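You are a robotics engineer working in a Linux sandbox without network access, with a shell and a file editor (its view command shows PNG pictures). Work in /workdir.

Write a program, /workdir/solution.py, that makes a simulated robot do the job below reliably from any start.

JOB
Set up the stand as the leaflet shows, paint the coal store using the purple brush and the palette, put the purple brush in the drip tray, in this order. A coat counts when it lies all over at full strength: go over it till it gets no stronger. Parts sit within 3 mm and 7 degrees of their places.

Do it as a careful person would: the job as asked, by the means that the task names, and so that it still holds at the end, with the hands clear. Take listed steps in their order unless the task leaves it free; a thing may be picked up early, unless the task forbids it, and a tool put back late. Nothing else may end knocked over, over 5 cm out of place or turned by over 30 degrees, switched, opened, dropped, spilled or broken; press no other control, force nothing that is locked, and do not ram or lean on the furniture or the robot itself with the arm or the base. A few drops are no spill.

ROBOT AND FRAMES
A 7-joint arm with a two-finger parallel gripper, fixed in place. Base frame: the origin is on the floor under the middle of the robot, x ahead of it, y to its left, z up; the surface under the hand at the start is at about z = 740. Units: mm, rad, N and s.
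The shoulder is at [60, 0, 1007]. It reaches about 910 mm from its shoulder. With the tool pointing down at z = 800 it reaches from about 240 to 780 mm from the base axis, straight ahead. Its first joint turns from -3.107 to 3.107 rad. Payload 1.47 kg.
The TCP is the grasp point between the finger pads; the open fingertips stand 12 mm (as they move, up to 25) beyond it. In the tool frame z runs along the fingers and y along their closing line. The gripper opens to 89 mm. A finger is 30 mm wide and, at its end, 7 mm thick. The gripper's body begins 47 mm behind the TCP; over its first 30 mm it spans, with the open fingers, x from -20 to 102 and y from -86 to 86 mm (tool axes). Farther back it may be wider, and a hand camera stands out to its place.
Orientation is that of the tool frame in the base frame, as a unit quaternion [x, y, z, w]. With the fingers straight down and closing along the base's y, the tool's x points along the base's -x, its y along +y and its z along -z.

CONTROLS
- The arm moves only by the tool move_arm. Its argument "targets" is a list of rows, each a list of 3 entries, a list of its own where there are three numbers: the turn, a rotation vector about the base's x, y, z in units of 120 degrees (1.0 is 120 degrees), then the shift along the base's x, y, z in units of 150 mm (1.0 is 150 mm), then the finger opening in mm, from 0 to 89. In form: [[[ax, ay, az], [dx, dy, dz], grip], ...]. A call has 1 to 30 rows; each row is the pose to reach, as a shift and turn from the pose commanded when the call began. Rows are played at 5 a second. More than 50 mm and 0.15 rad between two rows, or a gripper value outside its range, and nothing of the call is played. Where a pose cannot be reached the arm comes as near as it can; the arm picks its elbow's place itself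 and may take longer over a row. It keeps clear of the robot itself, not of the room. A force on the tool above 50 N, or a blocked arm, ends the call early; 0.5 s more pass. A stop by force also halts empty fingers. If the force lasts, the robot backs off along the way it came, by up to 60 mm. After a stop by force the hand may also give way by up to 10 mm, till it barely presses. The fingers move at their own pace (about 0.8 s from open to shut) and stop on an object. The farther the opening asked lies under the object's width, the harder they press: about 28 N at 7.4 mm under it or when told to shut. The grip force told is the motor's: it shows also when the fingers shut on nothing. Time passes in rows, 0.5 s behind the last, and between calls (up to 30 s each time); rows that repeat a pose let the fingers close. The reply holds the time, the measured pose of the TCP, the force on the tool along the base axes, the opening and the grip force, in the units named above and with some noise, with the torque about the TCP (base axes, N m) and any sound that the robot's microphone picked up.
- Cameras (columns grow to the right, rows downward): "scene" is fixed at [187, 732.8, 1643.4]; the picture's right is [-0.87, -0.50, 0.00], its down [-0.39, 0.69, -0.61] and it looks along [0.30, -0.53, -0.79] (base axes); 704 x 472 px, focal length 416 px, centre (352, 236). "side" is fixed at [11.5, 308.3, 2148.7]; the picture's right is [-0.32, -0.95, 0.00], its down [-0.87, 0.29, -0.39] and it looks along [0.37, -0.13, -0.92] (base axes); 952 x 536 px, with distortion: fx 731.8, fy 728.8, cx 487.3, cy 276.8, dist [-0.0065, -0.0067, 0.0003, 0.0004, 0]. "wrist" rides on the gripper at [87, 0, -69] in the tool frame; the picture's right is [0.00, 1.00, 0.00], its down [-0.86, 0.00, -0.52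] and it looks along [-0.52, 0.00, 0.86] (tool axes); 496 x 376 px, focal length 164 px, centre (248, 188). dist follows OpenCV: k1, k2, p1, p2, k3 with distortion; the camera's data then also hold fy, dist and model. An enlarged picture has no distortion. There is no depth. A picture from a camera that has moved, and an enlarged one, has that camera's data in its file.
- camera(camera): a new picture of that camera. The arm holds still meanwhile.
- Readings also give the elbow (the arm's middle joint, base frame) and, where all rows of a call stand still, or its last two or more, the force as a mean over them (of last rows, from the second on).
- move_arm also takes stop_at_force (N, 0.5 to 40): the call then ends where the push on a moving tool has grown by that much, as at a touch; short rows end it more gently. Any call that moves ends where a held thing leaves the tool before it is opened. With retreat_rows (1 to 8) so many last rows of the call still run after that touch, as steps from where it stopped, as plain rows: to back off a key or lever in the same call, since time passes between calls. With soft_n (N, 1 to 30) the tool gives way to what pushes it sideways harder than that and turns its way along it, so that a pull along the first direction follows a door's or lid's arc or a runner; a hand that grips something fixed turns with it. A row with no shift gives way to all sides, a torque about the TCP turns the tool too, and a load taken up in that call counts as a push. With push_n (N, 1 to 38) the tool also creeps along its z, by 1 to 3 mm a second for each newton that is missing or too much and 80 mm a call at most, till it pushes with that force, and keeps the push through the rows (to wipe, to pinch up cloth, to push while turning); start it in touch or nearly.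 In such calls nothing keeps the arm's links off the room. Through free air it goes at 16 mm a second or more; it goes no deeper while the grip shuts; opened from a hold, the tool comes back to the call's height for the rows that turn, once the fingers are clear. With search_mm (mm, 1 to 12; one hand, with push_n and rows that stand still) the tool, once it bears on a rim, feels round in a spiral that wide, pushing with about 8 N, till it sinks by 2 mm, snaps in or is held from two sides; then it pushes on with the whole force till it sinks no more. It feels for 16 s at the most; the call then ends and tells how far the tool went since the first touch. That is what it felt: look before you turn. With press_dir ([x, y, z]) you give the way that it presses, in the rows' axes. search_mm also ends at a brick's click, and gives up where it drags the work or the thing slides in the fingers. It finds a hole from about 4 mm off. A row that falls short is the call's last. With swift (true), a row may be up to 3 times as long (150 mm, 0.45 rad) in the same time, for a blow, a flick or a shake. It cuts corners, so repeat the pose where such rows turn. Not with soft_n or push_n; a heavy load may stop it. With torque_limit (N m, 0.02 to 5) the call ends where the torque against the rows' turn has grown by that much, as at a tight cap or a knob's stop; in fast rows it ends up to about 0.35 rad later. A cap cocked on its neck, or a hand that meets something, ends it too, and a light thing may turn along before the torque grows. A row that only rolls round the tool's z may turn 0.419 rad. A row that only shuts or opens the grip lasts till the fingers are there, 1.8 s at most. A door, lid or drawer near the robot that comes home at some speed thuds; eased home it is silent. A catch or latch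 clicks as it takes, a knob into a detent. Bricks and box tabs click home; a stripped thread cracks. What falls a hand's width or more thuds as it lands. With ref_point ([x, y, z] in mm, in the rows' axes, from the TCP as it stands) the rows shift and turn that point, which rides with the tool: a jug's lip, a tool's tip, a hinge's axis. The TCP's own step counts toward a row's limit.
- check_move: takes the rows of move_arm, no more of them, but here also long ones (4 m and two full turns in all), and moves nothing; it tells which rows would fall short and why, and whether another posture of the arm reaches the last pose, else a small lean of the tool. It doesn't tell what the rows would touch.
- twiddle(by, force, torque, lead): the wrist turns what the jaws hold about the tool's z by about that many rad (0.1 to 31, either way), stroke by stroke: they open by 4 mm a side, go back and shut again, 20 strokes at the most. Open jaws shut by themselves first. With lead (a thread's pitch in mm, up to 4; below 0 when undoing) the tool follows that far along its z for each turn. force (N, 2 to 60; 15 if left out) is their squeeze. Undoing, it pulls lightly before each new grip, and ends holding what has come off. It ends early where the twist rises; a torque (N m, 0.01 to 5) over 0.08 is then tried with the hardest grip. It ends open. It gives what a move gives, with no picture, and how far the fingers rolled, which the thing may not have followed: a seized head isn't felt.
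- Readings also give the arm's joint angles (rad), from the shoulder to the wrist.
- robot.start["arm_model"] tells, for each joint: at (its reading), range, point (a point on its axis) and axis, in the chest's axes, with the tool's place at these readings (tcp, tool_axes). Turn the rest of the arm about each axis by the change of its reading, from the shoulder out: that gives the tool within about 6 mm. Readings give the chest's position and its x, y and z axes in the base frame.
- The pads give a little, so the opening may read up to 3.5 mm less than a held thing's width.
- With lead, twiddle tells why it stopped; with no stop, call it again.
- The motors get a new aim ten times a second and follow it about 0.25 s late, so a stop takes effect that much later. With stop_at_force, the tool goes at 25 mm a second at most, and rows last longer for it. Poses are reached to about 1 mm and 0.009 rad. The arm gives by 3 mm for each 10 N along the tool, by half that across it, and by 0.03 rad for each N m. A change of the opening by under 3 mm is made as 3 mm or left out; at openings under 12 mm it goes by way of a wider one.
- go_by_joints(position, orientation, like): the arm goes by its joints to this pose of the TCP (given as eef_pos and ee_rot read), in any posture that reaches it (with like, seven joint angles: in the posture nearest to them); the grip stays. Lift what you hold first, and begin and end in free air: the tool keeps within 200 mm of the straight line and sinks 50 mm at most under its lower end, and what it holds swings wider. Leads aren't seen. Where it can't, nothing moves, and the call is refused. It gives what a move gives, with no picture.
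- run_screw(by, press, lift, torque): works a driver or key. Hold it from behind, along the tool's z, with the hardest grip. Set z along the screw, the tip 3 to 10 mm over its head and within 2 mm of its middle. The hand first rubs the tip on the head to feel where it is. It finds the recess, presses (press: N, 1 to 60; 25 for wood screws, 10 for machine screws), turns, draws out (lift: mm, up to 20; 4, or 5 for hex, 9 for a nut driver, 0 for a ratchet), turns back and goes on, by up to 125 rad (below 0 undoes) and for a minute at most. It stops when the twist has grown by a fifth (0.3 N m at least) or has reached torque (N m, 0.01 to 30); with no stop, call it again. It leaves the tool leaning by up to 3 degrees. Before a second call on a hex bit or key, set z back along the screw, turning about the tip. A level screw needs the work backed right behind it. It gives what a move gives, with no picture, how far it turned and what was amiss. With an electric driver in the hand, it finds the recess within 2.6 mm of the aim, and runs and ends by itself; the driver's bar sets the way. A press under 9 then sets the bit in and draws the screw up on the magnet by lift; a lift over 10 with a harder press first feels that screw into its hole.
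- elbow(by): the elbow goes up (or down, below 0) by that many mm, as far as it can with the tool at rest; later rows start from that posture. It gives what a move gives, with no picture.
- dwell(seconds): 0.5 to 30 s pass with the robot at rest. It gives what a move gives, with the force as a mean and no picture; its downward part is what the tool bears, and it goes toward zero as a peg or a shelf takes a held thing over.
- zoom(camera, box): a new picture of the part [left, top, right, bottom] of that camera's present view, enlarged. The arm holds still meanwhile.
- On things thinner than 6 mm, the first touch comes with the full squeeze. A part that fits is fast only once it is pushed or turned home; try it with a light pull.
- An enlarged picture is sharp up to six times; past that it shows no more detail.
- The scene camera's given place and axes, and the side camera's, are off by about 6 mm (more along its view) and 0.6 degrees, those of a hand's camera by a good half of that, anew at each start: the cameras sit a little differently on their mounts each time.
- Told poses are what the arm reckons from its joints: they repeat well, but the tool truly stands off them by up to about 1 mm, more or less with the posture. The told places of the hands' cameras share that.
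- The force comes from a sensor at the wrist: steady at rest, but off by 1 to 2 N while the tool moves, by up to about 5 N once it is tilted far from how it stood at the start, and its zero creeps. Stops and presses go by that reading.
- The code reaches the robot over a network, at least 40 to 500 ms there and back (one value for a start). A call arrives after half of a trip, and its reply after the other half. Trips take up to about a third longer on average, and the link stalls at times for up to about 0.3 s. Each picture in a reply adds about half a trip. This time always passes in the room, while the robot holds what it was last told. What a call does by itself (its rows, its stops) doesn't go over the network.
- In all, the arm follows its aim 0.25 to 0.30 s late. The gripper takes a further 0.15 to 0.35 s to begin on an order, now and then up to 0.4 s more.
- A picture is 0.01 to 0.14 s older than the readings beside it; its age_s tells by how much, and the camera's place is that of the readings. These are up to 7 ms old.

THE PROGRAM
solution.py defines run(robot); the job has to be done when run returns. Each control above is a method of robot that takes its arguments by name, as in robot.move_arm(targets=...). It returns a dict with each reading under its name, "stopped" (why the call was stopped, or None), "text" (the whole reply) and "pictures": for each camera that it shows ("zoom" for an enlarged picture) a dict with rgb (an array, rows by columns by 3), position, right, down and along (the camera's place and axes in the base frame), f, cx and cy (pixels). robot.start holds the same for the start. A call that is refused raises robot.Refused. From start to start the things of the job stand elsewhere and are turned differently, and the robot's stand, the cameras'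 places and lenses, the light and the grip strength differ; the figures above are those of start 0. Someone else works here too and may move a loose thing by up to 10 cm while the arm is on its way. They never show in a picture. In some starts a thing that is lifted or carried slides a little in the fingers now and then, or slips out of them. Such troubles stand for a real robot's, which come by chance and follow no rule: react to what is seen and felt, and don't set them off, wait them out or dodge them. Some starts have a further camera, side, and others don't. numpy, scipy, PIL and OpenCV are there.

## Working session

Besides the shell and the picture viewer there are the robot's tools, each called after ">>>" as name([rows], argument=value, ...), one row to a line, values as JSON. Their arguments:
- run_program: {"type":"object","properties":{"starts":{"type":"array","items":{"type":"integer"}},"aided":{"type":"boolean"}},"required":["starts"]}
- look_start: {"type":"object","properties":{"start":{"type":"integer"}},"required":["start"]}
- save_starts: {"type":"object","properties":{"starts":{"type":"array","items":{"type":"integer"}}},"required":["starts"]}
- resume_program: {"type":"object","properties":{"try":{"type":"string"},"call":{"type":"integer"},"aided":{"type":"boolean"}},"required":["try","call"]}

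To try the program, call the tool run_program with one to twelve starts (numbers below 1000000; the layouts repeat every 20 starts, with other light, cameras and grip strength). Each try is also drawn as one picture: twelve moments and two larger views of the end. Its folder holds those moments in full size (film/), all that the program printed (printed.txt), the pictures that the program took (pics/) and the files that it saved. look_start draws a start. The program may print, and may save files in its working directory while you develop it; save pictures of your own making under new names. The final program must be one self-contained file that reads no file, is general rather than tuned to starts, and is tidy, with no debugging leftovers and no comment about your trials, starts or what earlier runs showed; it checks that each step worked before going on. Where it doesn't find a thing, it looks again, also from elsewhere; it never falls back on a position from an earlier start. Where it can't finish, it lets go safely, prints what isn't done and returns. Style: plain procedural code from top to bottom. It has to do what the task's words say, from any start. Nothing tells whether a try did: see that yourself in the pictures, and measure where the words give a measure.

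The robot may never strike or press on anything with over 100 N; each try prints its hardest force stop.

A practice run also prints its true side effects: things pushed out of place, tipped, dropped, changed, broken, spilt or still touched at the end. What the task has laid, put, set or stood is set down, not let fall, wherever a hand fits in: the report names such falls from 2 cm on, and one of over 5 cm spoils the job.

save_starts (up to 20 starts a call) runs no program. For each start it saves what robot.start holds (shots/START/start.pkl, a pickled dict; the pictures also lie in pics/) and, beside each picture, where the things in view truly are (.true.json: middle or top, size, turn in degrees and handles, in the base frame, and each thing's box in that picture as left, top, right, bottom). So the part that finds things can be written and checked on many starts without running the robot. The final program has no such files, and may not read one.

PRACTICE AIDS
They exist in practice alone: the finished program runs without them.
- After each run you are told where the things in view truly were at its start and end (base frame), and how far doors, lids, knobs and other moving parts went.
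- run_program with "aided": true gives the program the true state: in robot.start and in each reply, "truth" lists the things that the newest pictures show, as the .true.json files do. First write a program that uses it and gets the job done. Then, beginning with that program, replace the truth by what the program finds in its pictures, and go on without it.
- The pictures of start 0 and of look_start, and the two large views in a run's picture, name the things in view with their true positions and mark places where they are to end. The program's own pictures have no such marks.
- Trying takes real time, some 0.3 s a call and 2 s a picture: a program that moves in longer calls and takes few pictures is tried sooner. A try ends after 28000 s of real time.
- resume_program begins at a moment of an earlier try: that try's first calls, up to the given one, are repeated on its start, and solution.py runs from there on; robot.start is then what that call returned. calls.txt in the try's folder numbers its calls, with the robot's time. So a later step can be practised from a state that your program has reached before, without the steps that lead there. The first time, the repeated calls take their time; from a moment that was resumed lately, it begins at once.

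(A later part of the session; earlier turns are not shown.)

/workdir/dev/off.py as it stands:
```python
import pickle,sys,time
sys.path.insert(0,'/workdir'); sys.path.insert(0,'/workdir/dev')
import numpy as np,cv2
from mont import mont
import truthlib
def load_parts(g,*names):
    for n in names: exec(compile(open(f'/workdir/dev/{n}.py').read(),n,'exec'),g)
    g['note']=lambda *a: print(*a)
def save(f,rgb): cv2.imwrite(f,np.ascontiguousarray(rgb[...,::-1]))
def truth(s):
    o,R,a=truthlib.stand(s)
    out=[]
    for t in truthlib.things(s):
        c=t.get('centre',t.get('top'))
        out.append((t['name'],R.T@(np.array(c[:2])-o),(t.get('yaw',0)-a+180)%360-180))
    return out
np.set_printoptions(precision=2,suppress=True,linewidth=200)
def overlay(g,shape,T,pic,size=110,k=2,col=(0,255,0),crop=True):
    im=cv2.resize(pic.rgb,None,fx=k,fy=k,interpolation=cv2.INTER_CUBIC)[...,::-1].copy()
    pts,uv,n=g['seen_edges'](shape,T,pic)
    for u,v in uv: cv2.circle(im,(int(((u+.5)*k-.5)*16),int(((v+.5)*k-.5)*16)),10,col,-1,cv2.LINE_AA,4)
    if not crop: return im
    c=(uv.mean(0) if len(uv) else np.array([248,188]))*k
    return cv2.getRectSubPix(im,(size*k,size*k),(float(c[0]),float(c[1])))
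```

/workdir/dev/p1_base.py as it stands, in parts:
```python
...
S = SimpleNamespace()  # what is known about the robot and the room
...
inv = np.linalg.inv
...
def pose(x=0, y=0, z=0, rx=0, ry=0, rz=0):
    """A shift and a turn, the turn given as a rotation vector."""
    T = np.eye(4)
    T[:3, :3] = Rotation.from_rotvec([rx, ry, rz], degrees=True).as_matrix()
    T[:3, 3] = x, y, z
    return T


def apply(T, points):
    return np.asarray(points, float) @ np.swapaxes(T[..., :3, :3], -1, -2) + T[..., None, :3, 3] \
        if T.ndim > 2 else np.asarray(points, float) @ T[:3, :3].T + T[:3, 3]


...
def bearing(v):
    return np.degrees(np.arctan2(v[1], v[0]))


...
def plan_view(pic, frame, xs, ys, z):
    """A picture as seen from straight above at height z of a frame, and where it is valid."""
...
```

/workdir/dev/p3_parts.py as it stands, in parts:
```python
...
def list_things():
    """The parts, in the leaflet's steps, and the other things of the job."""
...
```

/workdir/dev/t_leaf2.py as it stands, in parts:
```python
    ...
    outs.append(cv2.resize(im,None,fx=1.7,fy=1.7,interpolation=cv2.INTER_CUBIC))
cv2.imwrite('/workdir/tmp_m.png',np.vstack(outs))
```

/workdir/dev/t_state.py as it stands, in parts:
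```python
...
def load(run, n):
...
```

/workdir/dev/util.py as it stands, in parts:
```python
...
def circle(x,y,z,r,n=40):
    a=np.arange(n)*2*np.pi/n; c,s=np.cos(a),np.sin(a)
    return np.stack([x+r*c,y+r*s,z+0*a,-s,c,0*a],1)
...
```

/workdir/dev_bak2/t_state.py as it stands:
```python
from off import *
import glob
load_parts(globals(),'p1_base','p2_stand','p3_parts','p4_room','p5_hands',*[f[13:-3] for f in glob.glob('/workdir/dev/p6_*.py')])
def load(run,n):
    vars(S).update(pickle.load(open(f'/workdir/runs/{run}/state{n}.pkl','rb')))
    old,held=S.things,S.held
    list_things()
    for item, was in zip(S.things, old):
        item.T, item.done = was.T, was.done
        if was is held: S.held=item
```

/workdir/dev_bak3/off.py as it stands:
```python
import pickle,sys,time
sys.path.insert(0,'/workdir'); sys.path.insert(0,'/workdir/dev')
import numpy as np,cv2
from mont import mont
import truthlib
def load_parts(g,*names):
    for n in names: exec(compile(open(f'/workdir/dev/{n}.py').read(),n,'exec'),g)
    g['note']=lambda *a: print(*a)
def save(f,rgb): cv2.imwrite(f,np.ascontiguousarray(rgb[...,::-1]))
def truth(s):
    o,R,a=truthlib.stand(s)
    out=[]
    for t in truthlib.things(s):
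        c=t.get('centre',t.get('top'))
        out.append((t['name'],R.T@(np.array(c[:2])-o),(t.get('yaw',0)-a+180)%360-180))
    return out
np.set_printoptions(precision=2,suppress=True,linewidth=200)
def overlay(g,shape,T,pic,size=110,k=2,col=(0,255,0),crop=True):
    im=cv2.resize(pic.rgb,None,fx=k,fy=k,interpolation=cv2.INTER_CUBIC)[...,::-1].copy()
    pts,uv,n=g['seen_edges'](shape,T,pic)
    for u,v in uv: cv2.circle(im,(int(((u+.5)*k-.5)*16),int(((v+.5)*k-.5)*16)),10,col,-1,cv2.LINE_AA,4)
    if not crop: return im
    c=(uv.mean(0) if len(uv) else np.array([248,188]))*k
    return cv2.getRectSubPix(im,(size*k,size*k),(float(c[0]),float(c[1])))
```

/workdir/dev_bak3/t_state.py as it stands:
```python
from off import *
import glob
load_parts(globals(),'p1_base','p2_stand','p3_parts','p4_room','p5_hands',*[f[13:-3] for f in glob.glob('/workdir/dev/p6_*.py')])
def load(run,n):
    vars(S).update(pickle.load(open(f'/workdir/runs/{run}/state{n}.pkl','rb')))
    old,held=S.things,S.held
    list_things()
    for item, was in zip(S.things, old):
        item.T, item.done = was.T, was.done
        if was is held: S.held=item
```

```bash
cd /workdir && cat dev/p4_room.py dev/p5_hands.py
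```

```text
# ---------------------------------------------------------------- keeping clear

MARGINS = (1, 3, 6, 12, 24)
MAP_CORNER, MAP_CELL, MAP_SIZE = np.array([-700, -500]), 2, (550, 700)
NEIGHBOURS = [block(300, 204, 0, 28, -492, 31), block(230, 150, 0, 50, -580, -155), block(44, 32, 0, 35, -417, -109),
              block(32, 20, 0, 24, -416, -181), block(70, 50, 0, 16, 418, -112), apply(pose(-590, 159), LEAFLET.solids[0])]


def map_room(without=None):
    """Height maps of all that is on the table, one for each margin to be kept."""
    to_stand = inv(S.stand)
    board = apply(to_stand @ S.leaflet, LEAFLET.solids[0] * [1.03, 1, 1] - [0, 4, 0])
    racks = [apply(to_stand @ item.home, block(32, 64, z - 5, z + 5, 11)) for item in S.things if item.home is not None for z in (33, 102)]
    solids = STAND.solids + racks + NEIGHBOURS + [board]
    solids += [apply(to_stand @ other.T, solid) for other in others(without) for solid in other.shape.solids]
    heights = np.zeros(MAP_SIZE, np.float32)
    for corners in solids:
        mask = np.zeros(MAP_SIZE, np.uint8)
        cv2.fillConvexPoly(mask, cv2.convexHull(np.int32((corners[:, :2] - MAP_CORNER) / MAP_CELL * 16)), 1, shift=4)
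        j, i = np.nonzero(mask)
        tops = ConvexHull(corners).equations
        tops = tops[tops[:, 2] > 0.4]
        z = (-(np.c_[i, j] * MAP_CELL + MAP_CORNER) @ tops[:, :2].T - tops[:, 3]) / tops[:, 2]
        heights[j, i] = np.maximum(heights[j, i], np.minimum(z.min(1), corners[:, 2].max()))
    S.maps = [cv2.dilate(heights, cv2.getStructuringElement(cv2.MORPH_ELLIPSE, (margin // MAP_CELL * 2 + 1,) * 2))
              for margin in MARGINS]


@lru_cache(None)
def hand_points(opening):
    """Points all over the hand, its camera and the wrist, in the tool's frame."""
    points = []
    camera, wrist = block(86, 52, -135, -47, 62), turned((48, -300), (48, -150), n=12)
    socket = np.vstack([block(70, 70, -170, -95, -36), oblong(42, 70, -46)])
    for corners in gripper_solids(opening) + [camera, socket, wrist]:
        step = 4 if corners[:, 2].max() > 0 else 9
        grid = np.array(list(product(*[np.linspace(a, b, int((b - a) / step) + 2) for a, b in zip(corners.min(0), corners.max(0))])))
        planes = ConvexHull(corners).equations
        depth = (grid @ planes[:, :3].T + planes[:, 3]).max(1)
        points += [grid[(depth < 0.01) & (depth > -0.8 * step)], make_shape([corners], step=step).edges[:, :3], corners]
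    return np.vstack(points)


def moving_points():
    """Points all over the hand and what it holds, in the tool's frame."""
    if S.held is None:
        return hand_points(int(S.grip))
    return np.vstack([hand_points(int(S.width)), apply(S.hold, S.held.shape.edges[::3, :3])])


def room(poses, points, above=1.0):
    """For each pose, how many of the margins these points keep while they stay so far above things."""
    P = apply(inv(S.stand) @ np.reshape(poses, (-1, 4, 4)), points)
    i, j = np.moveaxis(np.clip(np.rint((P[..., :2] - MAP_CORNER) / MAP_CELL).astype(int), 0, np.flip(MAP_SIZE) - 1), -1, 0)
    return sum((P[..., 2] - heights[j, i]).min(1) > above for heights in S.maps)


def arm_is_clear(q):
    """For each posture, whether the wrist and the forearm stay off all that is on the table."""
    pivots = forward(q)[2]
    balls = np.tile(np.eye(4), (5, len(q), 1, 1))
    balls[..., :3, 3] = np.linspace(pivots[:, 4], (pivots[:, 4] + pivots[:, 3]) / 2, 5)
    return room(balls, turned((52, 0), (37, -37), (0, -52), n=8)).reshape(5, -1).min(0) >= 4


def polar(T, q):
    """A tool pose as bearing, reach, height, the hand's heading against the bearing, and its lean."""
    beta = bearing_from_shoulder(T[:3, 3])
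    R = pose(rz=-beta) @ T @ pose(rx=180)
    heading = bearing([R[0, 0] + R[1, 1], R[1, 0] - R[0, 1]])
    heading += 360 * round((-np.degrees(q[6]) - heading) / 360)
    return np.r_[beta, norm(T[:2, 3] - S.pivots[0, :2]), T[2, 3], heading, turn_of(pose(rz=-heading) @ R)[:2]]


def from_polar(rows):
    return np.array([pose(*S.pivots[0, :2], rz=beta) @ pose(reach, 0, z, rz=heading) @ pose(rx=lean_x, ry=lean_y) @ pose(rx=180)
                     for beta, reach, z, heading, lean_x, lean_y in rows])


def arc(a, b, step, turn):
    """Poses from one polar pose to another, at most a step and a turn apart."""
    rough = from_polar(np.linspace(a, b, 13))
    need = max(norm(np.diff(rough[:, :3, 3], axis=0), axis=1).max() / step, norm(turn_of(rough[1:] @ inv(rough[:-1])), axis=1).max() / turn)
    return from_polar(np.linspace(a, b, int(12 * need) + 2))


def way_up(p, q, height):
    """From a polar pose to a height: straight up as far as the arm gets, then drawn in as far as it has to be."""
    top = np.r_[p[:2], max(p[2], height), p[3:]]
    straight, drawn_in = np.linspace(top, p, 9), np.linspace(top, top - [0, 240, 0, 0, 0, 0], 9)
    ok = inverse(from_polar([*straight, *drawn_in]), q)[1].reshape(2, 9)
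    ok[:, -1] = True
    return straight[ok[0].argmax()], drawn_in[ok[1].argmax()]


def find_way(goal, q, points):
    """The lowest free way from here to a pose, as polar poses. The hand is drawn in or levelled only if it has to be."""
    start, end = polar(S.tool, S.joints), polar(goal, q)
    for lean, height in product((1, 0), np.arange(min(start[2], end[2]), TABLE_Z + 450, 15)):
        (up, a), (down, b) = way_up(start, S.joints, height), way_up(end, q, height)
        for reach in (1000, 640, 540, 440):
            stops = start, up, *[np.r_[p[0], min(p[1], reach), p[2:4], lean * p[4:]] for p in (a, b)], down, end
            across = np.vstack([arc(p, r, 12, 6) for p, r in zip(stops[1:4], stops[2:5])])
            if room(across, points, 15).min() >= 4:
                postures, ok = inverse(across[::3], np.linspace(S.joints, q, len(across))[::3])
                if ok[1:].all() and arm_is_clear(postures).all():
                    return stops
    raise Trouble("there is no free way for the hand")


def travel(goal):
    """Go to a pose: up, over all that is in the way, and down."""
    points = moving_points()
    if S.held is not None:  # it may slide down in the fingers
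        points = np.vstack([points, apply(inv(S.tool) @ raised(S.tool @ S.hold, -15), S.held.shape.edges[::3, :3])])
    q = inverse(goal)[0][0]
    stops, path = find_way(goal, q, points), []
    for p, r in zip(stops, stops[1:]):
        if abs(p - r).max() > 0.01:
            leg = list(arc(p, r, 40 if S.held is None else 30, 7.5))
            path += leg[1:] + leg[-1:]
    for k in range(0, len(path), 12):
        stopped = play([(turn_of(T @ inv(S.tool)), (T - S.tool)[:3, 3]) for T in path[k:k + 12]])
        if stopped:
            raise Trouble(stopped)
        if abs(S.joints[2]) > 0.9:
            note("   elbow before", S.joints, S.reply["elbow"], S.tool[:3, 3])
            read(S.robot.elbow(by=200))
            note("   elbow after ", S.joints, S.reply["elbow"], S.tool[:3, 3], S.reply["text"][:200].replace("\n", " "))
    note("travel", len(path), "rows, height", stops[2][2] - TABLE_Z, "joints", S.joints, "planned", q)
    if norm((goal - S.tool)[:3, 3]) > 5:
        raise Trouble("the hand did not get there")


def rise():
    move(raised(S.tool, max(0, TABLE_Z + 280 - S.tool[2, 3])))


def straighten_arm():
    """Bring the arm back to its elbow-up posture, high over the table."""
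    rise()
    swing(*overhead(apply(S.stand, [0, -100, 0]), 420))

# ---------------------------------------------------------------- picking and seating

SPARE = 14  # how much wider than a thing the fingers open
CRAMP = np.array([np.inf, 9, 4, 1.5, 0.5, 0])  # the cost of keeping only so many margins
NO_WAY = SimpleNamespace(cost=np.inf)


def posture_costs(poses, points, lift):
    """How awkward each tool pose is, with the pose so much above it; infinite if it cannot be taken."""
    poses, index = np.unique(np.round(poses, 4) + 0.0, axis=0, return_inverse=True)
    costs = CRAMP[np.concatenate([room(some, points) for some in np.array_split(poses, len(poses) // 200 + 1)])]
    free = np.isfinite(costs)
    if free.any():
        q, ok = inverse(poses[free])
        ok &= inverse(raised(poses[free], lift), q)[1] & arm_is_clear(q)
        costs[free] += np.where(ok, (q[:, 6] / 2.7) ** 4 + 0.1 * abs(q[:, 6]) + 0.3 * abs(q[:, 4])
                                + 4 * np.maximum(0, 0.95 - q[:, 3]) + 8 * np.maximum(0, 0.55 - q[:, 5]), np.inf)
    return costs[index.ravel()]


def grip_frames(item, width, shifts):
    """Tool poses in a part's frame that span a width, each with a cost. The part's height is spanned end to end."""
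    rim = item.sinks if item.place and item.place[2] < STAND_TOP else 0
    tips = oblong(31, width, tip_reach(width))
    for (heading, across), tilt, (shift, back) in product(item.grips, item.tilts, shifts):
        G = pose(x=shift) @ hand(0, tilt) @ pose(z=-back)
        cost = abs(tilt) / 25 * (item.shape is not BRUSH) + (abs(shift) + back) / 8
        if width == across:
            G = pose(rz=heading) @ G
            if width != item.grips[0][1]:
                cost += 3 if item is S.store else 0.5  # the store's eaves give a poor hold
            yield raised(G, max(item.grip_z, rim + 2 - apply(G, tips)[:, 2].min())), cost
        elif width == item.height and abs(tilt) <= 45:
            yield from ((pose(z=width / 2, rz=heading) @ pose(rx=side) @ G, cost + 2) for side in (90, -90))


def grips_for(item, width, shifts, skews):
    """Ways to take a part across a width as it lies: the tool in the part's frame as it comes and once the
    fingers have pushed the part square to them, and a cost."""
    floor = max(apply(item.T, item.shape.corners)[:, 2].min() - 4.5, TABLE_Z + 1.2)
    tips = oblong(31, width, tip_reach(width))
    for G, cost in grip_frames(item, width, shifts):
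        tool = item.T @ G
        if abs(tool[2, 1]) < 0.25 and tool[2, 2] < -0.25:
            up = [0, 0, 1] - tool[2, 1] * tool[:3, 1]
            G = inv(item.T) @ pose(*up * max(0, floor - apply(tool, tips)[:, 2].min()) / up[2]) @ tool
            x, y, z = apply(inv(G), item.shape.edges[:, :3]).T
            overlap = tip_reach(width) - max(z[(abs(x) < 13) & (side * y > width / 2 - 0.6)].min(initial=99) for side in (-1, 1))
            pinch = apply(G, tips).mean(0)
            for skew in skews if overlap > 3 else ():
                yield pose(*pinch, rz=skew) @ pose(*-pinch) @ G, G, cost + 20 / overlap + abs(skew) / 2


def plan(item, places, shifts=((0, 0),), skews=(0,), spare=SPARE):
    """The easiest grip that serves both for taking a part and for putting it at one of the places."""
    best = NO_WAY
    for width in {width for _, width in item.grips} | ({item.height} if item.height < 75 else set()):
        ways = list(grips_for(item, width, shifts, skews))
        if not ways:
            continue
        grips, holds, costs = map(np.array, zip(*ways))
        costs += posture_costs(item.T @ grips, np.vstack([hand_points(width + spare), hand_points(width)]), 60)
        few = np.argsort(costs)[:(1000 if stands(item.T) else 8000) // len(places)]
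        grips, holds, costs = grips[few], holds[few], costs[few]
        putting = posture_costs([place @ G for G in holds for place in places], hand_points(width + 8), 50)
        total = costs[:, None] + putting.reshape(len(grips), -1) + (norm(turn_of(places @ inv(item.T)), axis=1) / 180) ** 2
        i, k = np.unravel_index(total.argmin(), total.shape)
        if total[i, k] < best.cost:
            best = SimpleNamespace(cost=total[i, k], grip=grips[i], hold=holds[i], width=width, opening=width + spare, place=places[k])
    if np.isfinite(best.cost):
        note("plan", item.name, best.cost, "tilt", np.degrees(np.arctan2(best.grip[2, 0], -best.grip[2, 2])), "at", best.grip[:3, 3], "width", best.width, best.opening, "place", (inv(S.stand) @ best.place)[:3, 3], bearing((inv(S.stand) @ best.place)[:, 0]))
    return best


def plan_seating(item):
    map_room(item)
    return plan(item, [S.stand @ pose(*item.place, rz=yaw) for yaw in range(0, 360, item.period or 15)])


def plan_fetching(item, rests=(UPRIGHT,), tight=False):
    """How to bring a part to an open spot of the table within easy reach, or a brush back to its rack.
    In a tight corner the fingers open less and may take it with their very tips."""
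    spare, backs = (5, (0, 7, 14)) if tight else (SPARE, (0,))
    if item.shape is BRUSH:
        map_room(item)
        return NO_WAY if item.home is None or at_home(item, item.T) else plan(item, [item.home], spare=spare)
    map_room()
    spots = np.array([S.stand @ pose(x, y) for x in range(-300, 301, 20) for y in range(-160, 101, 20)])
    space = sum(room(spots, turned((r, 1), (r / 2, 1), n=16), 0) for r in (35, 50, 65))
    reach = norm(spots[:, :2, 3] - S.pivots[0, :2], axis=1)
    spots = spots[np.argsort(((reach - 520) / 90) ** 2 - space)[:8 // len(rests)]]
    map_room(item)
    return plan(item, [spot @ pose(rz=yaw) @ rest for spot in spots for yaw in range(0, 360, 20) for rest in rests],
                list(product((0, 12, -12, 24, -24), backs)), (0, 10, -10) if item.period > 90 and stands(item.T) else (0,), spare)


def look_at(item, T, margin=12):
    return photo(apply(T, item.shape.corners), margin)


def look_from(eyes, points):
    """Take a picture of some points from whichever of these places the camera gets to most easily."""
    map_room()
    in_room = [planes for other in others(None) for planes in placed_planes(other.shape, other.T)]
    in_room += placed_planes(LEAFLET, S.leaflet) + placed_planes(STAND, S.stand)
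    in_hand = [ConvexHull(solid).equations for solid in gripper_solids(S.width)]
    in_hand += placed_planes(S.held.shape, S.hold) if S.held else []
    goals, costs = [], []
    for rank, eye in enumerate(eyes):
        if hidden(points, eye, in_room, -0.5).any():
            continue
        for heading, tilt in product(range(0, 360, 30), (0, 20, 35, -20)):
            T = S.stand @ hand(heading, tilt)
            T[:3, 3] += eye - (T @ S.mount)[:3, 3]
            rays = apply(inv(T @ S.mount), points)
            if (abs(rays[:, :2]) < rays[:, 2:] * [1.25, 0.95]).all() \
                    and not hidden(apply(inv(T), points), S.mount[:3, 3], in_hand, 3).any():
                goals.append(T)
                costs.append(0.4 * rank + norm(turn_of(T @ inv(S.tool))) / 100)
    if goals:
        costs += posture_costs(raised(np.array(goals), -15), moving_points(), 15)
    if np.isinf(min(costs, default=np.inf)):
        return None
    travel(goals[costs.argmin()])
    return photo(points, 15)


def confirm(item, reach):
    """Measure a thing afresh where it should be."""
    pic = look_at(item, item.T, 10 + reach)
    T, share = refit(item, item.T, [pic], item.dropped, reach)
    debug_fit(item, T, pic)
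    note("confirm", item.name, share, (inv(item.T) @ T)[:3, 3], turn_of(inv(item.T) @ T))
    item.T = T if share > 0.46 else None
    if item.T is None:
        raise Trouble(f"the {item.name} is not where it was")


def check_neighbours(item):
    """See that the other loose things in the hand's view are still where they were."""
    pic = zoom(248, 188, 1)
    for other in others(item):
        distance = norm(other.T[:3, 3] - pic.frame[:3, 3])
        if not other.done and not other.doubted and distance < 350:
            seen = edges_in_sight(other, other.T, [pic])
            if seen > 25:
                share = refit(other, other.T, [pic], other.dropped, 2)[1]
                note("   neighbour", other.name, share, seen, round(distance))
                if share < 0.15:
                    other.T, other.doubted = None, True
                    raise Trouble(f"the {other.name} is not where it was")


def guarded(goal, force=6):
    if move(goal, 10, stop_at_force=force):
        raise Trouble("the hand met something")


def take(item, way):
    if np.isinf(way.cost):
        raise Trouble(f"there is no way to hold the {item.name}")
    grip, width = way.grip, way.width

    def over(gap):
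        tool = item.T @ grip
        tips = apply(tool, oblong(31, width, tip_reach(way.opening)))
        return raised(tool, apply(item.T, item.shape.corners)[:, 2].max() + gap - tips[:, 2].min())

    if abs(S.joints[2]) > 1.2 or S.joints[5] < 0.1:
        straighten_arm()
    fingers(way.opening)
    map_room()
    travel(over(max(20, 80 - np.ptp(apply(item.T, item.shape.corners)[:, 2]))))
    planned = item.T
    confirm(item, 6)
    if norm(turn_of(item.T @ inv(planned))) > 12:
        raise Trouble(f"the {item.name} is turned otherwise than it seemed")
    check_neighbours(item)
    guarded(over(6))
    confirm(item, 3)
    guarded(item.T @ grip)
    fingers(width - 8)
    note("gripped", S.width, S.reply["grasp_force"], S.reply["wrist_force"])
    S.taken_from, item.T, item.dropped = item.T, None, False
    if not -(7 if item.shape is SPONGE else 3) < S.width - width < 7:
        raise Trouble(f"the {item.name} is not between the fingers")
    S.held, S.hold = item, inv(S.tool) @ S.taken_from @ grip @ inv(way.hold)
    S.hold[1, 3] -= apply(S.hold, [0, 0, grip[2, 3]])[1]


def fit_held(item, T, pic):
    """A held thing is most likely where it was, else it has slid down a little, else it has swung round the pinch."""
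    def near(U, spread, doubt):
        U, share = fit(item.shape, U, [pic], spread, about=pinch)
        return U, share - doubt - 0.1 * max(0, middle(item, U - T)[2] - 1)

    depth = np.clip(apply(inv(T) @ pic.tool, [0, 0, 10])[2], 0, item.height)
    pinch = pic.tool @ pose(*apply(inv(pic.tool) @ T, [0, 0, depth]))
    fits = [near(T, (0.6, 0.3, 0.6, 0.3, 0.3, 0.6), 0)]
    fits += [near(raised(T, -slide), (3.5, 0.7, 3.5, 0.7, 0.4, 1.5), 0.07) for slide in (0, 4, 8, 12)]
    if max(share for _, share in fits) < 0.7:
        fits += [near(pinch @ pose(ry=swing) @ inv(pinch) @ raised(T, -slide), (3.5, 0.7, 3.5, 1.5, 6, 2), 0.19)
                 for swing in range(-36, 37, 9) for slide in (0, 6)]
    note("hold", np.array([f[1] for f in fits[:5]]), max([f[1] for f in fits[5:]], default=0))
    return max(fits, key=lambda found: found[1])


def check_hold():
    """Measure how the held thing sits in the fingers."""
    item = S.held
    corners = apply(S.tool @ S.hold, item.shape.corners)
    pic = photo(np.vstack([corners, corners - [0, 0, 10]]), 6)
    T, share = fit_held(item, S.tool @ S.hold, pic)
    note("   moved", (inv(S.tool) @ T)[:3, 3] - S.hold[:3, 3], turn_of(inv(S.tool) @ T @ inv(S.hold)), S.width)
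    debug_fit(item, T, pic)
    if share < 0.3:
        raise Trouble(f"the {item.name} is not seen in the fingers")
    S.hold = inv(S.tool) @ T


def aim(item, place):
    """Where the held part has to go, measured from just above that place."""
    local = inv(S.stand) @ place
    held = placed_planes(item.shape, S.tool @ S.hold)
    if item.place[2] > STAND_TOP:
        base = S.parts[S.parts.index(item) - 1]
        T, share = fit(base.shape, base.T, [look_at(base, base.T)], (1.5, 1.5, 1, 0, 0, 3),
                       blockers=held + blockers_of(base, base.T[:3, 3]))
        note("base here", share, (inv(base.T) @ T)[:3, 3], turn_of(inv(base.T) @ T))
        if 0 < share < 0.2:  # with 0 the held part hides it all
            base.T, base.done = None, False
            raise Trouble(f"the {base.name} is no longer in its place")
        return T @ pose(z=item.place[2] - base.place[2], rz=round(bearing((inv(T) @ place)[:, 0]) / 90) * 90)
    spot = apply(S.stand, [*item.place[:2], STAND_TOP])
    pic = photo(spot, 75)
    stand, share = fit(STAND, S.stand, [pic], (1.5, 1.5, 1, 0, 0, 0.3), S.stand @ local, held + blockers_of(item, spot)[:-1])
    note("stand here", share, (inv(S.stand @ local) @ stand @ local)[:3, 3])
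    debug_fit(SimpleNamespace(name="stand", shape=STAND), stand, pic)
    return stand @ local


def press_home():
    """From free air, press down gently, giving way to the sides, till the hand sinks no more."""
    push = max(1, 3 + S.reply["wrist_force"][2])  # the sensor's zero shifts as the hand leans
    for _ in range(6):
        height = S.tool[2, 3]
        stopped = play([(np.zeros(3), np.zeros(3))] * 10, push_n=push, soft_n=1, press_dir=[0, 0, -1])
        note("  pressed", height - S.tool[2, 3], S.reply["wrist_force"], S.reply.get("mean force"), stopped)
        if height - S.tool[2, 3] < 1:
            break


def release():
    S.held = None
    fingers(S.width + 8)
    move(raised(S.tool, 45), 10)


def set_down(place):
    """Put what is held down on something flat."""
    item = S.held
    map_room()
    travel(raised(place, 40) @ inv(S.hold))
    check_hold()
    if not move(raised(place, 2) @ inv(S.hold), 4, stop_at_force=2):
        press_home()
    release()
    item.T = place


def plan_detour(item, good_enough):
    """The best way to put a part down in the open: standing if that is easy, else perhaps on its side."""
    on_side = [rest @ pose(rz=spin) for rest in item.rests if abs(rest[2, 2]) < 0.5
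               for spin in range(0, 360, min(item.period, 180) or 45)]
    best = NO_WAY
    for tight, rests in product((False, True), [[UPRIGHT]] + [on_side] * (not stands(item.T))):
        way = plan_fetching(item, rests, tight)
        best = min(best, SimpleNamespace(**{**vars(way), "cost": way.cost + 2 * tight + 4 * (rests is on_side)}), key=lambda way: way.cost)
        if best.cost < 11 or good_enough:
            break
    return best


def make_ready(item, planner):
    """The way to take a part for its next use. If it lies badly for that, it is first put down elsewhere."""
    way = planner(item)
    for limit in (6, 14, np.inf):
        if way.cost < limit:
            break
        detour = plan_detour(item, way.cost < 14)
        if way.cost <= detour.cost + 3:
            break
        take(item, detour)
        set_down(detour.place)
        confirm(item, 9)
        way = planner(item)
    return way


def seat(item, place):
    map_room()
    for miss in [np.zeros(3)] * 2 + [*ring(1.6, 0, n=6), *ring(3, 0, n=8)]:
        travel(raised(place, item.sinks + 35) @ inv(S.hold))
        check_hold()
        target = aim(item, place)
        if not move(pose(*miss) @ raised(target, item.sinks + 2) @ inv(S.hold), 10, stop_at_force=3):
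            note("  free", S.reply["wrist_force"], S.reply.get("mean force"))
            press_home()
        note("seating", miss, (inv(target) @ S.tool @ S.hold)[:3, 3], turn_of(inv(target) @ S.tool @ S.hold))
        if (inv(target) @ S.tool @ S.hold)[2, 3] < 2.5:
            break
    else:
        raise Trouble(f"the {item.name} does not go into its place")
    release()
    check_seat(item, target)


def check_seat(item, target):
    """See that a part stands level and deep in its place."""
    pic = look_at(item, target, 16)
    blockers = blockers_of(item, target[:3, 3])
    lean, turn = 4 if item.shape is BRUSH else 1, 8 if item.shape is HANDLE else 3 * (item.period > 0)
    level = fit_part(item, target, [pic], (1.2, 1.2, 0.7, lean, lean, turn), blockers=blockers)
    askew = fit(item.shape, raised(target, 3), [pic], (4, 4, 5, 12, 12, 2 * turn), blockers=blockers)
    note("seated", level[1], (inv(target) @ level[0])[:3, 3], turn_of(inv(target) @ level[0]), "or", askew[1], (inv(target) @ askew[0])[:3, 3], turn_of(inv(target) @ askew[0]))
    debug_fit(item, level[0], pic)
    T, share = level if level[1] > askew[1] - 0.15 else askew
    error = inv(target) @ T
    item.done = share > 0.35 and error[2, 3] < 3 and norm(turn_of(error)[:2]) < 4 + lean and abs(turn_of(error)[2]) < 6
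    item.T = level[0] if item.done else T if share > 0.45 else None
    note_truth(item)
    if not item.done:
        raise Trouble(f"the {item.name} does not sit in its place")


def get_clear():
    """Set down what is held, where it was taken if possible, and lift the hand."""
    item = S.held
    if item is not None:
        try:
            map_room()
            travel(raised(S.taken_from, 35) @ inv(S.hold))
        except Trouble:
            pass
        move(raised(S.tool, TABLE_Z - apply(S.tool @ S.hold, item.shape.corners)[:, 2].min() - 3), 4, stop_at_force=2)
    release()
    straighten_arm()


def is_tape(pic, T):
    """Whether a picture shows the yellow tape at the foot of the front gable of a store that stands at T."""
    colour = colour_at([pic], apply(T, TAPE)) - S.wood
    note("tape?", colour)
    return colour[2] < -0.7


def look_at_gable(T):
    """A picture of the front gable of a store that stands at T, if it can be had."""
    eyes = [apply(T, [x, -y, z]) for y, z in ((150, 110), (160, 150), (170, 190), (150, 220), (220, 280)) for x in (0, 60, -60)]
    return look_from(eyes, apply(T, GABLE))


def plan_store(store):
    """The coal store is seated only once it stands and a look at one gable has told which is the taped one."""
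    for T in sorted([store.T, store.T @ pose(rz=180)], key=lambda T: norm(apply(T, [0, -99, 0]) - S.pivots[0])):
        if stands(T) and (pic := look_at_gable(T)):
            store.T = T
            confirm(store, 6)
            if not is_tape(pic, store.T):
                store.T = store.T @ pose(rz=180)
            return plan_seating(store)
    return NO_WAY
```

```bash
cd /workdir && cat dev/p6_paint.py dev/p7_run.py dev/hook.py dev/t_h5.py dev/edit.py lg.sh
```

```text
# ---------------------------------------------------------------- painting

PAINT_TOP = 18  # of the paint on the palette
TRAY_FLOOR = 4
WALL = pose(y=-29.5, rx=90)  # in the store's frame: x to the right, y up, z out of the taped gable
STROKES = (42, 32.5, 23, 13.5)  # their heights on the gable


def brush_pose(frame, tip, heading, pitch):
    """The brush with its tip at a point of a frame, pointing along heading and down by pitch."""
    return frame @ pose(*tip, rz=heading) @ pose(ry=90 + pitch) @ pose(z=-150)


def on_wall(x, z, depth):
    """The brush at the gable. Strokes run square to the stand, which keeps the store from turning."""
    foot = (inv(S.stand) @ S.store.T @ WALL)[:3, 3]
    return brush_pose(S.stand, foot + [x, depth, z], 90, 15)


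def easiest(places, lift):
    """Of several places for the held thing, the one that is easiest for the arm."""
    costs = posture_costs(np.array(places) @ inv(S.hold), hand_points(int(S.width)), lift) + 0.05 * np.arange(len(places))
    note("easiest", costs)
    if np.isinf(costs.min()):
        raise Trouble(f"the {S.held.name} cannot be brought there")
    return places[costs.argmin()]


def plan_painting(item):
    map_room(item)
    return plan(item, [on_wall(0, min(STROKES), 0)])


def take_brush():
    if S.held is None:
        take(S.brush, make_ready(located(S.brush), plan_painting))
        move(raised(S.tool, 50))
        check_hold()


def bristle_redness():
    points = apply(S.tool @ S.hold, block(1, 3, 140, 146))
    colour = colour_at([photo(points, 25)], points) - S.wood
    note("bristles", colour)
    return colour[1]


def load_brush():
    """Touch the paint on the palette, each time a little more firmly, till the bristles are red."""
    map_room()
    back = bearing((inv(S.palette.T) @ S.stand)[:, 1])
    place = easiest([brush_pose(S.palette.T, (0, 0, PAINT_TOP), back + turn, pitch) for pitch in (45, 35) for turn in (0, 10)], 30)
    travel(raised(place, 20) @ inv(S.hold))
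    for press in (0.6, 1, 1.4):
        check_hold()
        move(raised(place, 5) @ inv(S.hold), 10, stop_at_force=2)
        move(raised(place, -2 * press) @ inv(S.hold), 0.4, stop_at_force=1)
        note('touch', apply(inv(S.palette.T) @ S.tool @ S.hold, [0, 0, 150]), S.reply['wrist_force'])
        move(raised(S.tool, -press))
        note('dip', apply(inv(S.palette.T) @ S.tool @ S.hold, [0, 0, 150]), S.reply['wrist_force'])
        move(raised(place, 20) @ inv(S.hold))
        redness = bristle_redness()
        if redness > 0.55:
            break
    if redness < 0.3:
        raise Trouble("the brush takes no paint")


def stroke(z, end, depth):
    """Brush from the gable's middle to both its sides and back, at one height."""
    travel(on_wall(0, z, -20) @ inv(S.hold))
    check_hold()
    across = np.r_[np.linspace(0, -end, 9), -end, np.linspace(-end, end, 17), end, np.linspace(end, 0, 9)]
    course = [(0, -10), (0, -5), (0, -2), (0, -0.5), *[(x, depth) for x in across], (0, -5), (0, -20), (0, -20)]
    for k in range(0, len(course), 30):
        stopped = play([(np.zeros(3), (on_wall(x, z, d) @ inv(S.hold) - S.tool)[:3, 3]) for x, d in course[k:k + 30]])
        if stopped:
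            raise Trouble(stopped)


def wall_redness():
    """Measure where the store stands and, always from the same place, how red each square of the gable is."""
    if S.view is None:
        if not (pic := look_at_gable(S.store.T)):
            raise Trouble("the coal store's gable cannot be seen")
        S.view = S.tool
    else:
        map_room()
        travel(S.view)
        pic = photo(apply(S.store.T, GABLE), 15)
    T = S.store.T
    S.store.T, share = fit(STORE, T, [pic], (1.5, 1.5, 0.5, 0.3, 0.3, 3), blockers=blockers_of(S.store, T[:3, 3]))
    note('store', share, (inv(T) @ S.store.T)[:3, 3], turn_of(inv(T) @ S.store.T))
    note_truth(S.store)
    if share < 0.35:
        S.store.T, S.store.done = None, False
        raise Trouble("the coal store is no longer in its place")
    pics = pic, photo(apply(T, GABLE), 15)
    image = np.mean([plan_view(pic, S.store.T @ WALL, np.arange(-16, 16, 0.25), np.arange(12, 44, 0.25), 0)[0] for pic in pics], 0)
    debug_wall(pic)
    return log_colour(cv2.resize(image, (4, 4), interpolation=cv2.INTER_AREA))[..., 1]


def paint():
    """Give the gable coat after coat, till it is red all over and gets no stronger."""
    take_brush()
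    redness, depth = wall_redness(), 1.2
    if S.bare is None:
        S.bare = redness
    for _ in range(5):
        for z, end in zip(STROKES, (16, -16, 16, -16)):
            load_brush()
            stroke(z, end, depth)
        before, redness = redness, wall_redness()
        coat = redness - S.bare
        note("coat", np.median(coat), coat.min(), "gain", (redness - before).max(), "\n", coat[::-1])
        if coat.min() < max(0.12, 0.65 * np.median(coat)):
            depth = min(depth + 0.3, 2.1)
        elif (redness - before).max() < 0.25 * np.median(coat):
            S.painted = True
            return square_store()
    raise Trouble("the coat does not come to full strength")


def square_store():
    """If the strokes have turned the store in its socket, a stroke without depth turns it back."""
    for depth in (0, 0.4, 0.8):
        if abs(bearing((inv(S.stand) @ S.store.T)[:, 0])) > 2.5:
            stroke(STROKES[-1], 16, depth)
            wall_redness()


def lay_brush():
    """Lay the purple brush in the middle of the drip tray."""
    def place():
        map_room(S.tray)
        return easiest([S.tray.T @ pose(rz=turn) @ pose(z=TRAY_FLOOR + 5) @ S.brush.rests[0] for turn in (0, 180)], 70)

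    def lies_there():
        return S.brush.T is not None and (abs(apply(inv(S.tray.T) @ S.brush.T, [[0, 0, 0], [0, 0, 150]])) < [86, 21, 13]).all()

    located(S.tray)
    if not lies_there():
        take_brush()
        goal = raised(place(), 70)
        map_room()
        travel(goal @ inv(S.hold))
        check_hold()
        confirm(S.tray, 8)
        set_down(raised(place(), -5))
        confirm(S.brush, 5)
    S.brush.done = lies_there()
    note("in tray", apply(inv(S.tray.T) @ S.brush.T, [[0, 0, 0], [0, 0, 150]]))
    if not S.brush.done:
        raise Trouble("the purple brush does not lie in the tray")

# ---------------------------------------------------------------- the job

SURVEY = (-300, -120), (-200, 60), (-70, -130), (70, 60), (200, -120), (300, 40)


def get_ready(robot):
    S.robot, S.mount, S.grip, S.held = robot, NOMINAL_CAMERA, 89, None
    S.view, S.bare, S.painted = None, None, False
    read(robot.start)
    learn_arm(robot.start)
    list_things()
    find_stand()
    near = calibrate()
    S.first_look = pics = survey(SURVEY)
    S.wood = colour_at(pics, apply(S.stand, np.linspace([-140, -72, STAND_TOP], [140, -72, STAND_TOP])))
    find_leaflet(pics + near)
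    for item in S.things:
        locate(item, pics)


def look_again(troubles):
    """Survey the table again, every other time from new places, and find what is not where it was."""
    rise()
    if S.held is None:
        fingers(89)
    pics = survey(np.add(SURVEY, apply(pose(rz=70 * troubles), [0 if troubles % 2 else 45, 0, 0])[:2]))
    for item in S.things:
        if item.T is not None and not item.done and likeness(item, item.T, pics, item.dropped)[1] < 0.42:
            note("gone?", item.name)
            item.T = None
    for item in S.things:
        if item.T is None and item is not S.held:
            locate(item, pics)


def next_part(left):
    """Within a step the order is free: a fallen part is cleared away first, and one that is hard to get at
    waits till others have made room."""
    efforts = []
    left = sorted(left, key=lambda item: not item.dropped)
    for item in left:
        effort = 0 if len(left) == 1 else np.inf if item.T is None else plan_seating(item).cost
        efforts.append(effort if effort < 7 or item.T is None else min(effort, plan_fetching(item).cost, 99))
        if efforts[-1] < (99 if item.dropped else 7):
            return located(item)
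    return located(left[np.argmin(efforts)])


def put_in_place(item):
    way = make_ready(item, plan_store if item is S.store else plan_seating)
    take(item, way)
    seat(item, way.place)
    if item is S.store and (pic := look_at_gable(item.T)) and not is_tape(pic, item.T):
        item.done = False
        raise Trouble("the taped gable is not at the front")


def next_step():
    for step in S.steps:
        if left := [item for item in step if not item.done]:
            return put_in_place(next_part(left))
    lay_brush() if S.painted else paint()


def work():
    """Take step after step. After a trouble, get clear, see where things are now, and go on from there."""
    troubles = 0
    for _ in range(50):
        try:
            checkpoint(troubles)
            if any(item.T is None and item is not S.held for item in S.things):
                look_again(troubles)
            next_step()
            troubles = 0
        except Trouble as trouble:
            note("TROUBLE", trouble)
            troubles += 1
            if troubles == 7:
                raise
            if S.held is not S.brush or troubles > 1 or not S.store.done:
                get_clear()
        if S.brush.done:
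            return rise()
    raise Trouble("too much went wrong")


def run(robot):
    try:
        get_ready(robot)
        work()
    except Trouble as trouble:
        left = [f"put the {item.name} in place" for item in S.parts if not item.done]
        left += ["paint the gable"] * (not S.painted) + ["lay the purple brush in the tray"] * (not S.brush.done)
        print(f"Stopped, as {trouble}. Not done: {', '.join(left)}.")
        note("GAVE UP", trouble)
        if S.held is not None:
            get_clear()
        rise()



import pickle, time, os
np.set_printoptions(precision=2, suppress=True, linewidth=200)
_log = []
def note(*a):
    with open("log.txt", "a") as f:
        print(f"[{S.reply.get('clock')}]", *[round(float(v), 2) if isinstance(v, (float, np.floating)) else v for v in a], file=f)
def debug_fit(item, T, pic):
    k = 2
    im = cv2.resize(pic.rgb, None, fx=k, fy=k, interpolation=cv2.INTER_CUBIC)[..., ::-1].copy()
    for u, v in seen_edges(item.shape, T, pic)[1]:
        cv2.circle(im, (int(((u + .5) * k - .5) * 16), int(((v + .5) * k - .5) * 16)), 14, (0, 255, 0), -1, cv2.LINE_AA, 4)
    _log.append(1)
    note('   fit picture', len(_log))
    cv2.imwrite(f"fit{len(_log):03d}_{item.name.replace(' ', '_')}.jpg", im)
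    tr = [t for t in S.reply.get("truth", [])]
    pickle.dump(dict(name=item.name, T=T, pic=SimpleNamespace(**{k: v for k, v in vars(pic).items() if k != "clear"}), stand=S.stand, held=S.held is item, width=S.width, truth=tr), open(f"fit{len(_log):03d}.pkl", "wb"))

def note_truth(item):
    if "truth" not in S.reply: return
    S.reply = S.robot.dwell(seconds=0.5)
    key = {"brown pot": "brown", "red pot": "red paint", "cream pot": "cream", "grey pot": "grey", "red brush": "round brush"}.get(item.name, item.name)
    for t in S.reply.get("truth", []):
        if key in t["name"]:
            c = apply(inv(S.stand), t.get("centre", t.get("top")))
            note("      TRUTH", t["name"], c, "yaw", (t.get("yaw", 0) - bearing(S.stand[:, 0]) + 180) % 360 - 180, "tilt", t.get("tilt"), "foot", t.get("foot_top_z"))
_where = {}
class _Count:
    def __init__(self, robot, n=0):
        self._r, self.n, self.start, self.Refused = robot, n, robot.start, robot.Refused
    def __getattr__(self, name):
        f = getattr(self._r, name)
        def g(**k):
            self.n += 1
            r = f(**k)
            for t in r.get("truth", []):
                if "centre" in t and (S.held is None or norm(np.subtract(t["centre"], r.get("eef_pos", S.tool[:3, 3]))) > 90) and hasattr(S, "stand"):
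                    known = _where.setdefault(t["name"], [])
                    c = np.array(t["centre"])
                    if all(norm(c - k0) > 6 for k0 in known):
                        if len(known) >= (2 if t["name"] in ("thimble cup", "red round brush") else 1) and (norm(c[:2] - r.get("eef_pos", S.tool[:3, 3])[:2]) > 30 or S.held is None or c[2] < S.tool[2, 3] - 60):
                            note("      AT", t["name"], apply(inv(S.stand), c), "tilt", t.get("tilt"), "hand", apply(inv(S.stand), r.get("eef_pos", S.tool[:3, 3])))
                        known.append(c)
            return r
        return g
def _plain(pics):
    return [SimpleNamespace(**{k: v for k, v in vars(p).items() if k != "clear"}) for p in pics]
def checkpoint(label):
    if hasattr(S.robot, "n"):
        note("CHECKPOINT", S.robot.n, label)
        pickle.dump({k: v for k, v in vars(S).items() if k not in ("robot", "layer", "maps", "first_look")}, open(f"state{S.robot.n}.pkl", "wb"))
        if not os.path.exists("first.pkl") and hasattr(S, "first_look"): pickle.dump(_plain(S.first_look), open("first.pkl", "wb"))
_run, _get_ready = run, get_ready
def get_ready(robot):
    if robot.start["clock"] > 1:
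        states = [(line.split(), pickle.load(open("/workdir/runs/%s/state%s.pkl" % tuple(line.split()), "rb"))) for line in open("/workdir/resume.txt") if line.strip()]
        (folder, n), state = min(states, key=lambda s: norm(s[1]["joints"] - robot.start["joint angles"]) + 0.001 * abs(s[1]["reply"]["clock"] - robot.start["clock"]))
        S.view, S.bare, S.painted = None, None, False
        vars(S).update(state)
        S.robot = _Count(robot, int(n))
        first = f"/workdir/runs/{folder}/first.pkl"
        S.first_look = pickle.load(open(first, "rb")) if os.path.exists(first) else pickle.load(open(f"/workdir/sv/{folder.split('start')[1]}.pkl", "rb"))["pics"]
        old, held = S.things, S.held
        list_things()
        for item, was in zip(S.things, old):
            item.T, item.done, item.dropped = was.T, was.done, getattr(was, "dropped", False)
            item.doubted = getattr(was, "doubted", False)
            item.home = was.home if hasattr(was, "home") else None
        if not hasattr(old[0], "home"):
            for item in S.things:
                if item.shape is BRUSH:
                    T, item.T = item.T, None
                    locate(item, S.first_look); item.T = T
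        S.held = next((item for item, was in zip(S.things, old) if was is held), None)
        read(robot.start)
        if int(folder[:3]) < 38: find_leaflet(S.first_look)
        note("RESUMED", folder, n)
    else:
        _get_ready(_Count(robot))
def debug_wall(pic):
    _log.append(1)
    im = plan_view(pic, S.store.T @ pose(y=-29, rx=90), np.arange(-28, 28, 0.2), np.arange(-2, 70, 0.2), 0)[0][::-1]
    cv2.imwrite(f'w_{len(_log):03d}.png', im[..., ::-1])
    pickle.dump((SimpleNamespace(**{k: v for k, v in vars(pic).items() if k != "clear"}), S.store.T, S.wood), open(f'w_{len(_log):03d}.pkl', 'wb'))
from t_state import *
import re
S.reply={}; list_things(); byname={t.name:t for t in S.things}
last=[None]
s.note=lambda *a: last.__setitem__(0,a)
n_all=0
for f in sorted(glob.glob('/workdir/runs/03[4-9]*/log.txt'))[int(sys.argv[1])::2]:
    L=open(f).read().split('\n')
    for i,l in enumerate(L):
        m=re.search(r'hold ([\d.]+) \[([^\]]*)\] \[([^\]]*)\] \[([^\]]*)\]',l)
        if not m: continue
        firm=float(m.group(1)); t=np.array(m.group(4).split(),float); sh=np.array(m.group(3).split(),float)
        if firm>0.66 and abs(sh).max()<1.6 and abs(t).max()<1: continue
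        n=int(L[i+1].split()[-1]); d=pickle.load(open(f[:-7]+f'fit{n:03d}.pkl','rb'))
        item=byname[d['name']]; tool=d['pic'].tool
        new=inv(tool)@d['T']; old=inv(pose(0,0,0,*t))@new; old[:3,3]=new[:3,3]-sh
        T,share=fit_held(item,tool@old,d['pic'])
        key={"brown pot": "brown", "red pot": "red paint", "cream pot": "cream", "grey pot": "grey", "red brush": "round brush"}.get(item.name, item.name)
        tr=min([x for x in d['truth'] if key in x['name'] and 'centre' in x],key=lambda x:norm(x['centre']-middle(item,T)),default=None)
        if tr is None: continue
        e=lambda U:(round(norm(middle(item,U)-tr['centre']),1), round(np.degrees(np.arccos(min(1,U[2,2])))-tr['tilt']))
        a,b=e(d['T']),e(T); n_all+=1
        if max(a[0],b[0])>2.3 or max(abs(a[1]),abs(b[1]))>1:
            print(f[14:-8],n,item.name,'prior',*e(tool@old),'| old',*a,'| new',*b,'|',last[0][1].round(2),round(last[0][2],2))
print(n_all)
def sub(path, old, new, count=1):
    s=open(path).read()
    assert old in s, (path, old[:60])
    open(path,'w').write(s.replace(old,new) if count==0 else s.replace(old,new,count))
def between(path, a, b, new):
    s=open(path).read()
    i=s.index(a); j=s.index(b,i) if b else len(s)
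    open(path,'w').write(s[:i]+new+s[j:])
grep -v -E "candidate|calibration|fit picture|leaflet" /workdir/runs/$1/log.txt | tail -n +3
```

```bash
cd /workdir && cat dev/t_state.py && ls runs | tail -40 && ls runs/039_start18/*cup* && python3 -c "
import pickle
d=pickle.load(open('/workdir/runs/039_start18/fit032.pkl','rb'))
print([t for t in d['truth'] if 'cup' in t['name']])"
```

```text
import sys, glob, pickle, os
sys.path.insert(0, '/workdir')
import solution as s
from solution import *
def load(run, n):
    vars(S).update(pickle.load(open(f'/workdir/runs/{run}/state{n}.pkl', 'rb')))
    old, held = S.things, S.held
    list_things()
    for item, was in zip(S.things, old):
        item.T, item.done, item.dropped, item.home = was.T, was.done, was.dropped, was.home
        if was is held: S.held = item
    f = f'/workdir/runs/{run}/first.pkl'
    if os.path.exists(f): S.first_look = pickle.load(open(f, 'rb'))
s.note = lambda *a: print(*[round(float(v), 2) if isinstance(v, (float, np.floating)) else v for v in a]) if 'candidate' not in str(a[0]) else None
def draw(out='/workdir/tmp_map.png', extra=()):
    map_room()
    im = cv2.applyColorMap(np.clip(S.maps[0] * 2, 0, 255).astype(np.uint8), cv2.COLORMAP_TURBO)
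    for p, c in extra:
        for q in np.atleast_2d(p): cv2.circle(im, tuple(int(v) for v in (apply(inv(S.stand), q)[:2] - MAP_CORNER) / MAP_CELL), 1, c, -1)
    cv2.circle(im, tuple(int(v) for v in (apply(inv(S.stand), S.pivots[0])[:2] - MAP_CORNER) / MAP_CELL), 6, (255, 255, 255), -1)
    cv2.imwrite(out, cv2.resize(im[::-1], None, fx=1.6, fy=1.6))
026_start3
026_start6
026_start9
027_start0
028_start3
029_start6
030_start9
031_start13
032_start16
033_start1
033_start2
033_start3
033_start4
033_start5
033_start6
034_start1
035_start2
035_start3
035_start4
035_start5
035_start6
035_start7
036_start6
037_start10
037_start11
037_start12
037_start13
037_start2
037_start7
037_start8
037_start9
038_start7
039_start0
039_start13
039_start14
039_start15
039_start17
039_start18
039_start19
039_start3
runs/039_start18/fit030_thimble_cup.jpg
runs/039_start18/fit031_thimble_cup.jpg
runs/039_start18/fit032_thimble_cup.jpg
runs/039_start18/fit034_thimble_cup.jpg
runs/039_start18/fit035_thimble_cup.jpg
runs/039_start18/fit036_thimble_cup.jpg
runs/039_start18/fit037_thimble_cup.jpg
runs/039_start18/fit039_thimble_cup.jpg
[{'name': 'thimble cup', 'centre': [347.0, 405.0, 816.0], 'size': [30.0, 29.0, 26.0], 'yaw': -161.0, 'tilt': 3, 'foot_top_z': [802.0, 830.0]}, {'name': 'thimble cup', 'centre': [471.0, 17.0, 753.0], 'size': [30.0, 29.0, 26.0], 'yaw': -108.0, 'tilt': 0, 'foot_top_z': [740.0, 766.0]}]
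```

```bash
cd /workdir && cat > dev/t_cup.py <<'EOF'
from t_state import *
S.reply={}; list_things()
fs=sorted(glob.glob('/workdir/runs/039_*/fit*_thimble_cup.jpg'))
import random; random.seed(1); random.shuffle(fs)
ims=[]
for f in fs[:20]:
    d=pickle.load(open(f.split('_thimble')[0]+'.pkl','rb'))
    pic=d['pic']; T=d['T']
    pic.blockers=[]
    xs=np.arange(-24,24,0.16)
    # rotate so that camera is toward -y
    eye=apply(inv(T),pic.frame[:3,3]); F=T@pose(rz=bearing(eye)+90)
    im=plan_view(pic,F,xs,xs,26)[0][::-1].copy()
    for r in (14.5,):
        for a in range(0,360,15):
            cv2.circle(im,(int((r*np.cos(np.radians(a))+24)/0.16),int((r*np.sin(np.radians(a))+24)/0.16)),1,(255,0,0),-1)
    cv2.putText(im,('H ' if d['held'] else '')+f[18:26]+' '+f.split('fit')[1][:3],(3,14),0,0.5,(255,0,0),1)
    ims.append(im)
cv2.imwrite('/workdir/tmp_m.png',np.vstack([np.hstack(ims[i:i+5]) for i in range(0,20,5)])[...,::-1])
EOF
cd dev && python3 t_cup.py
```

```text
(no output)
```

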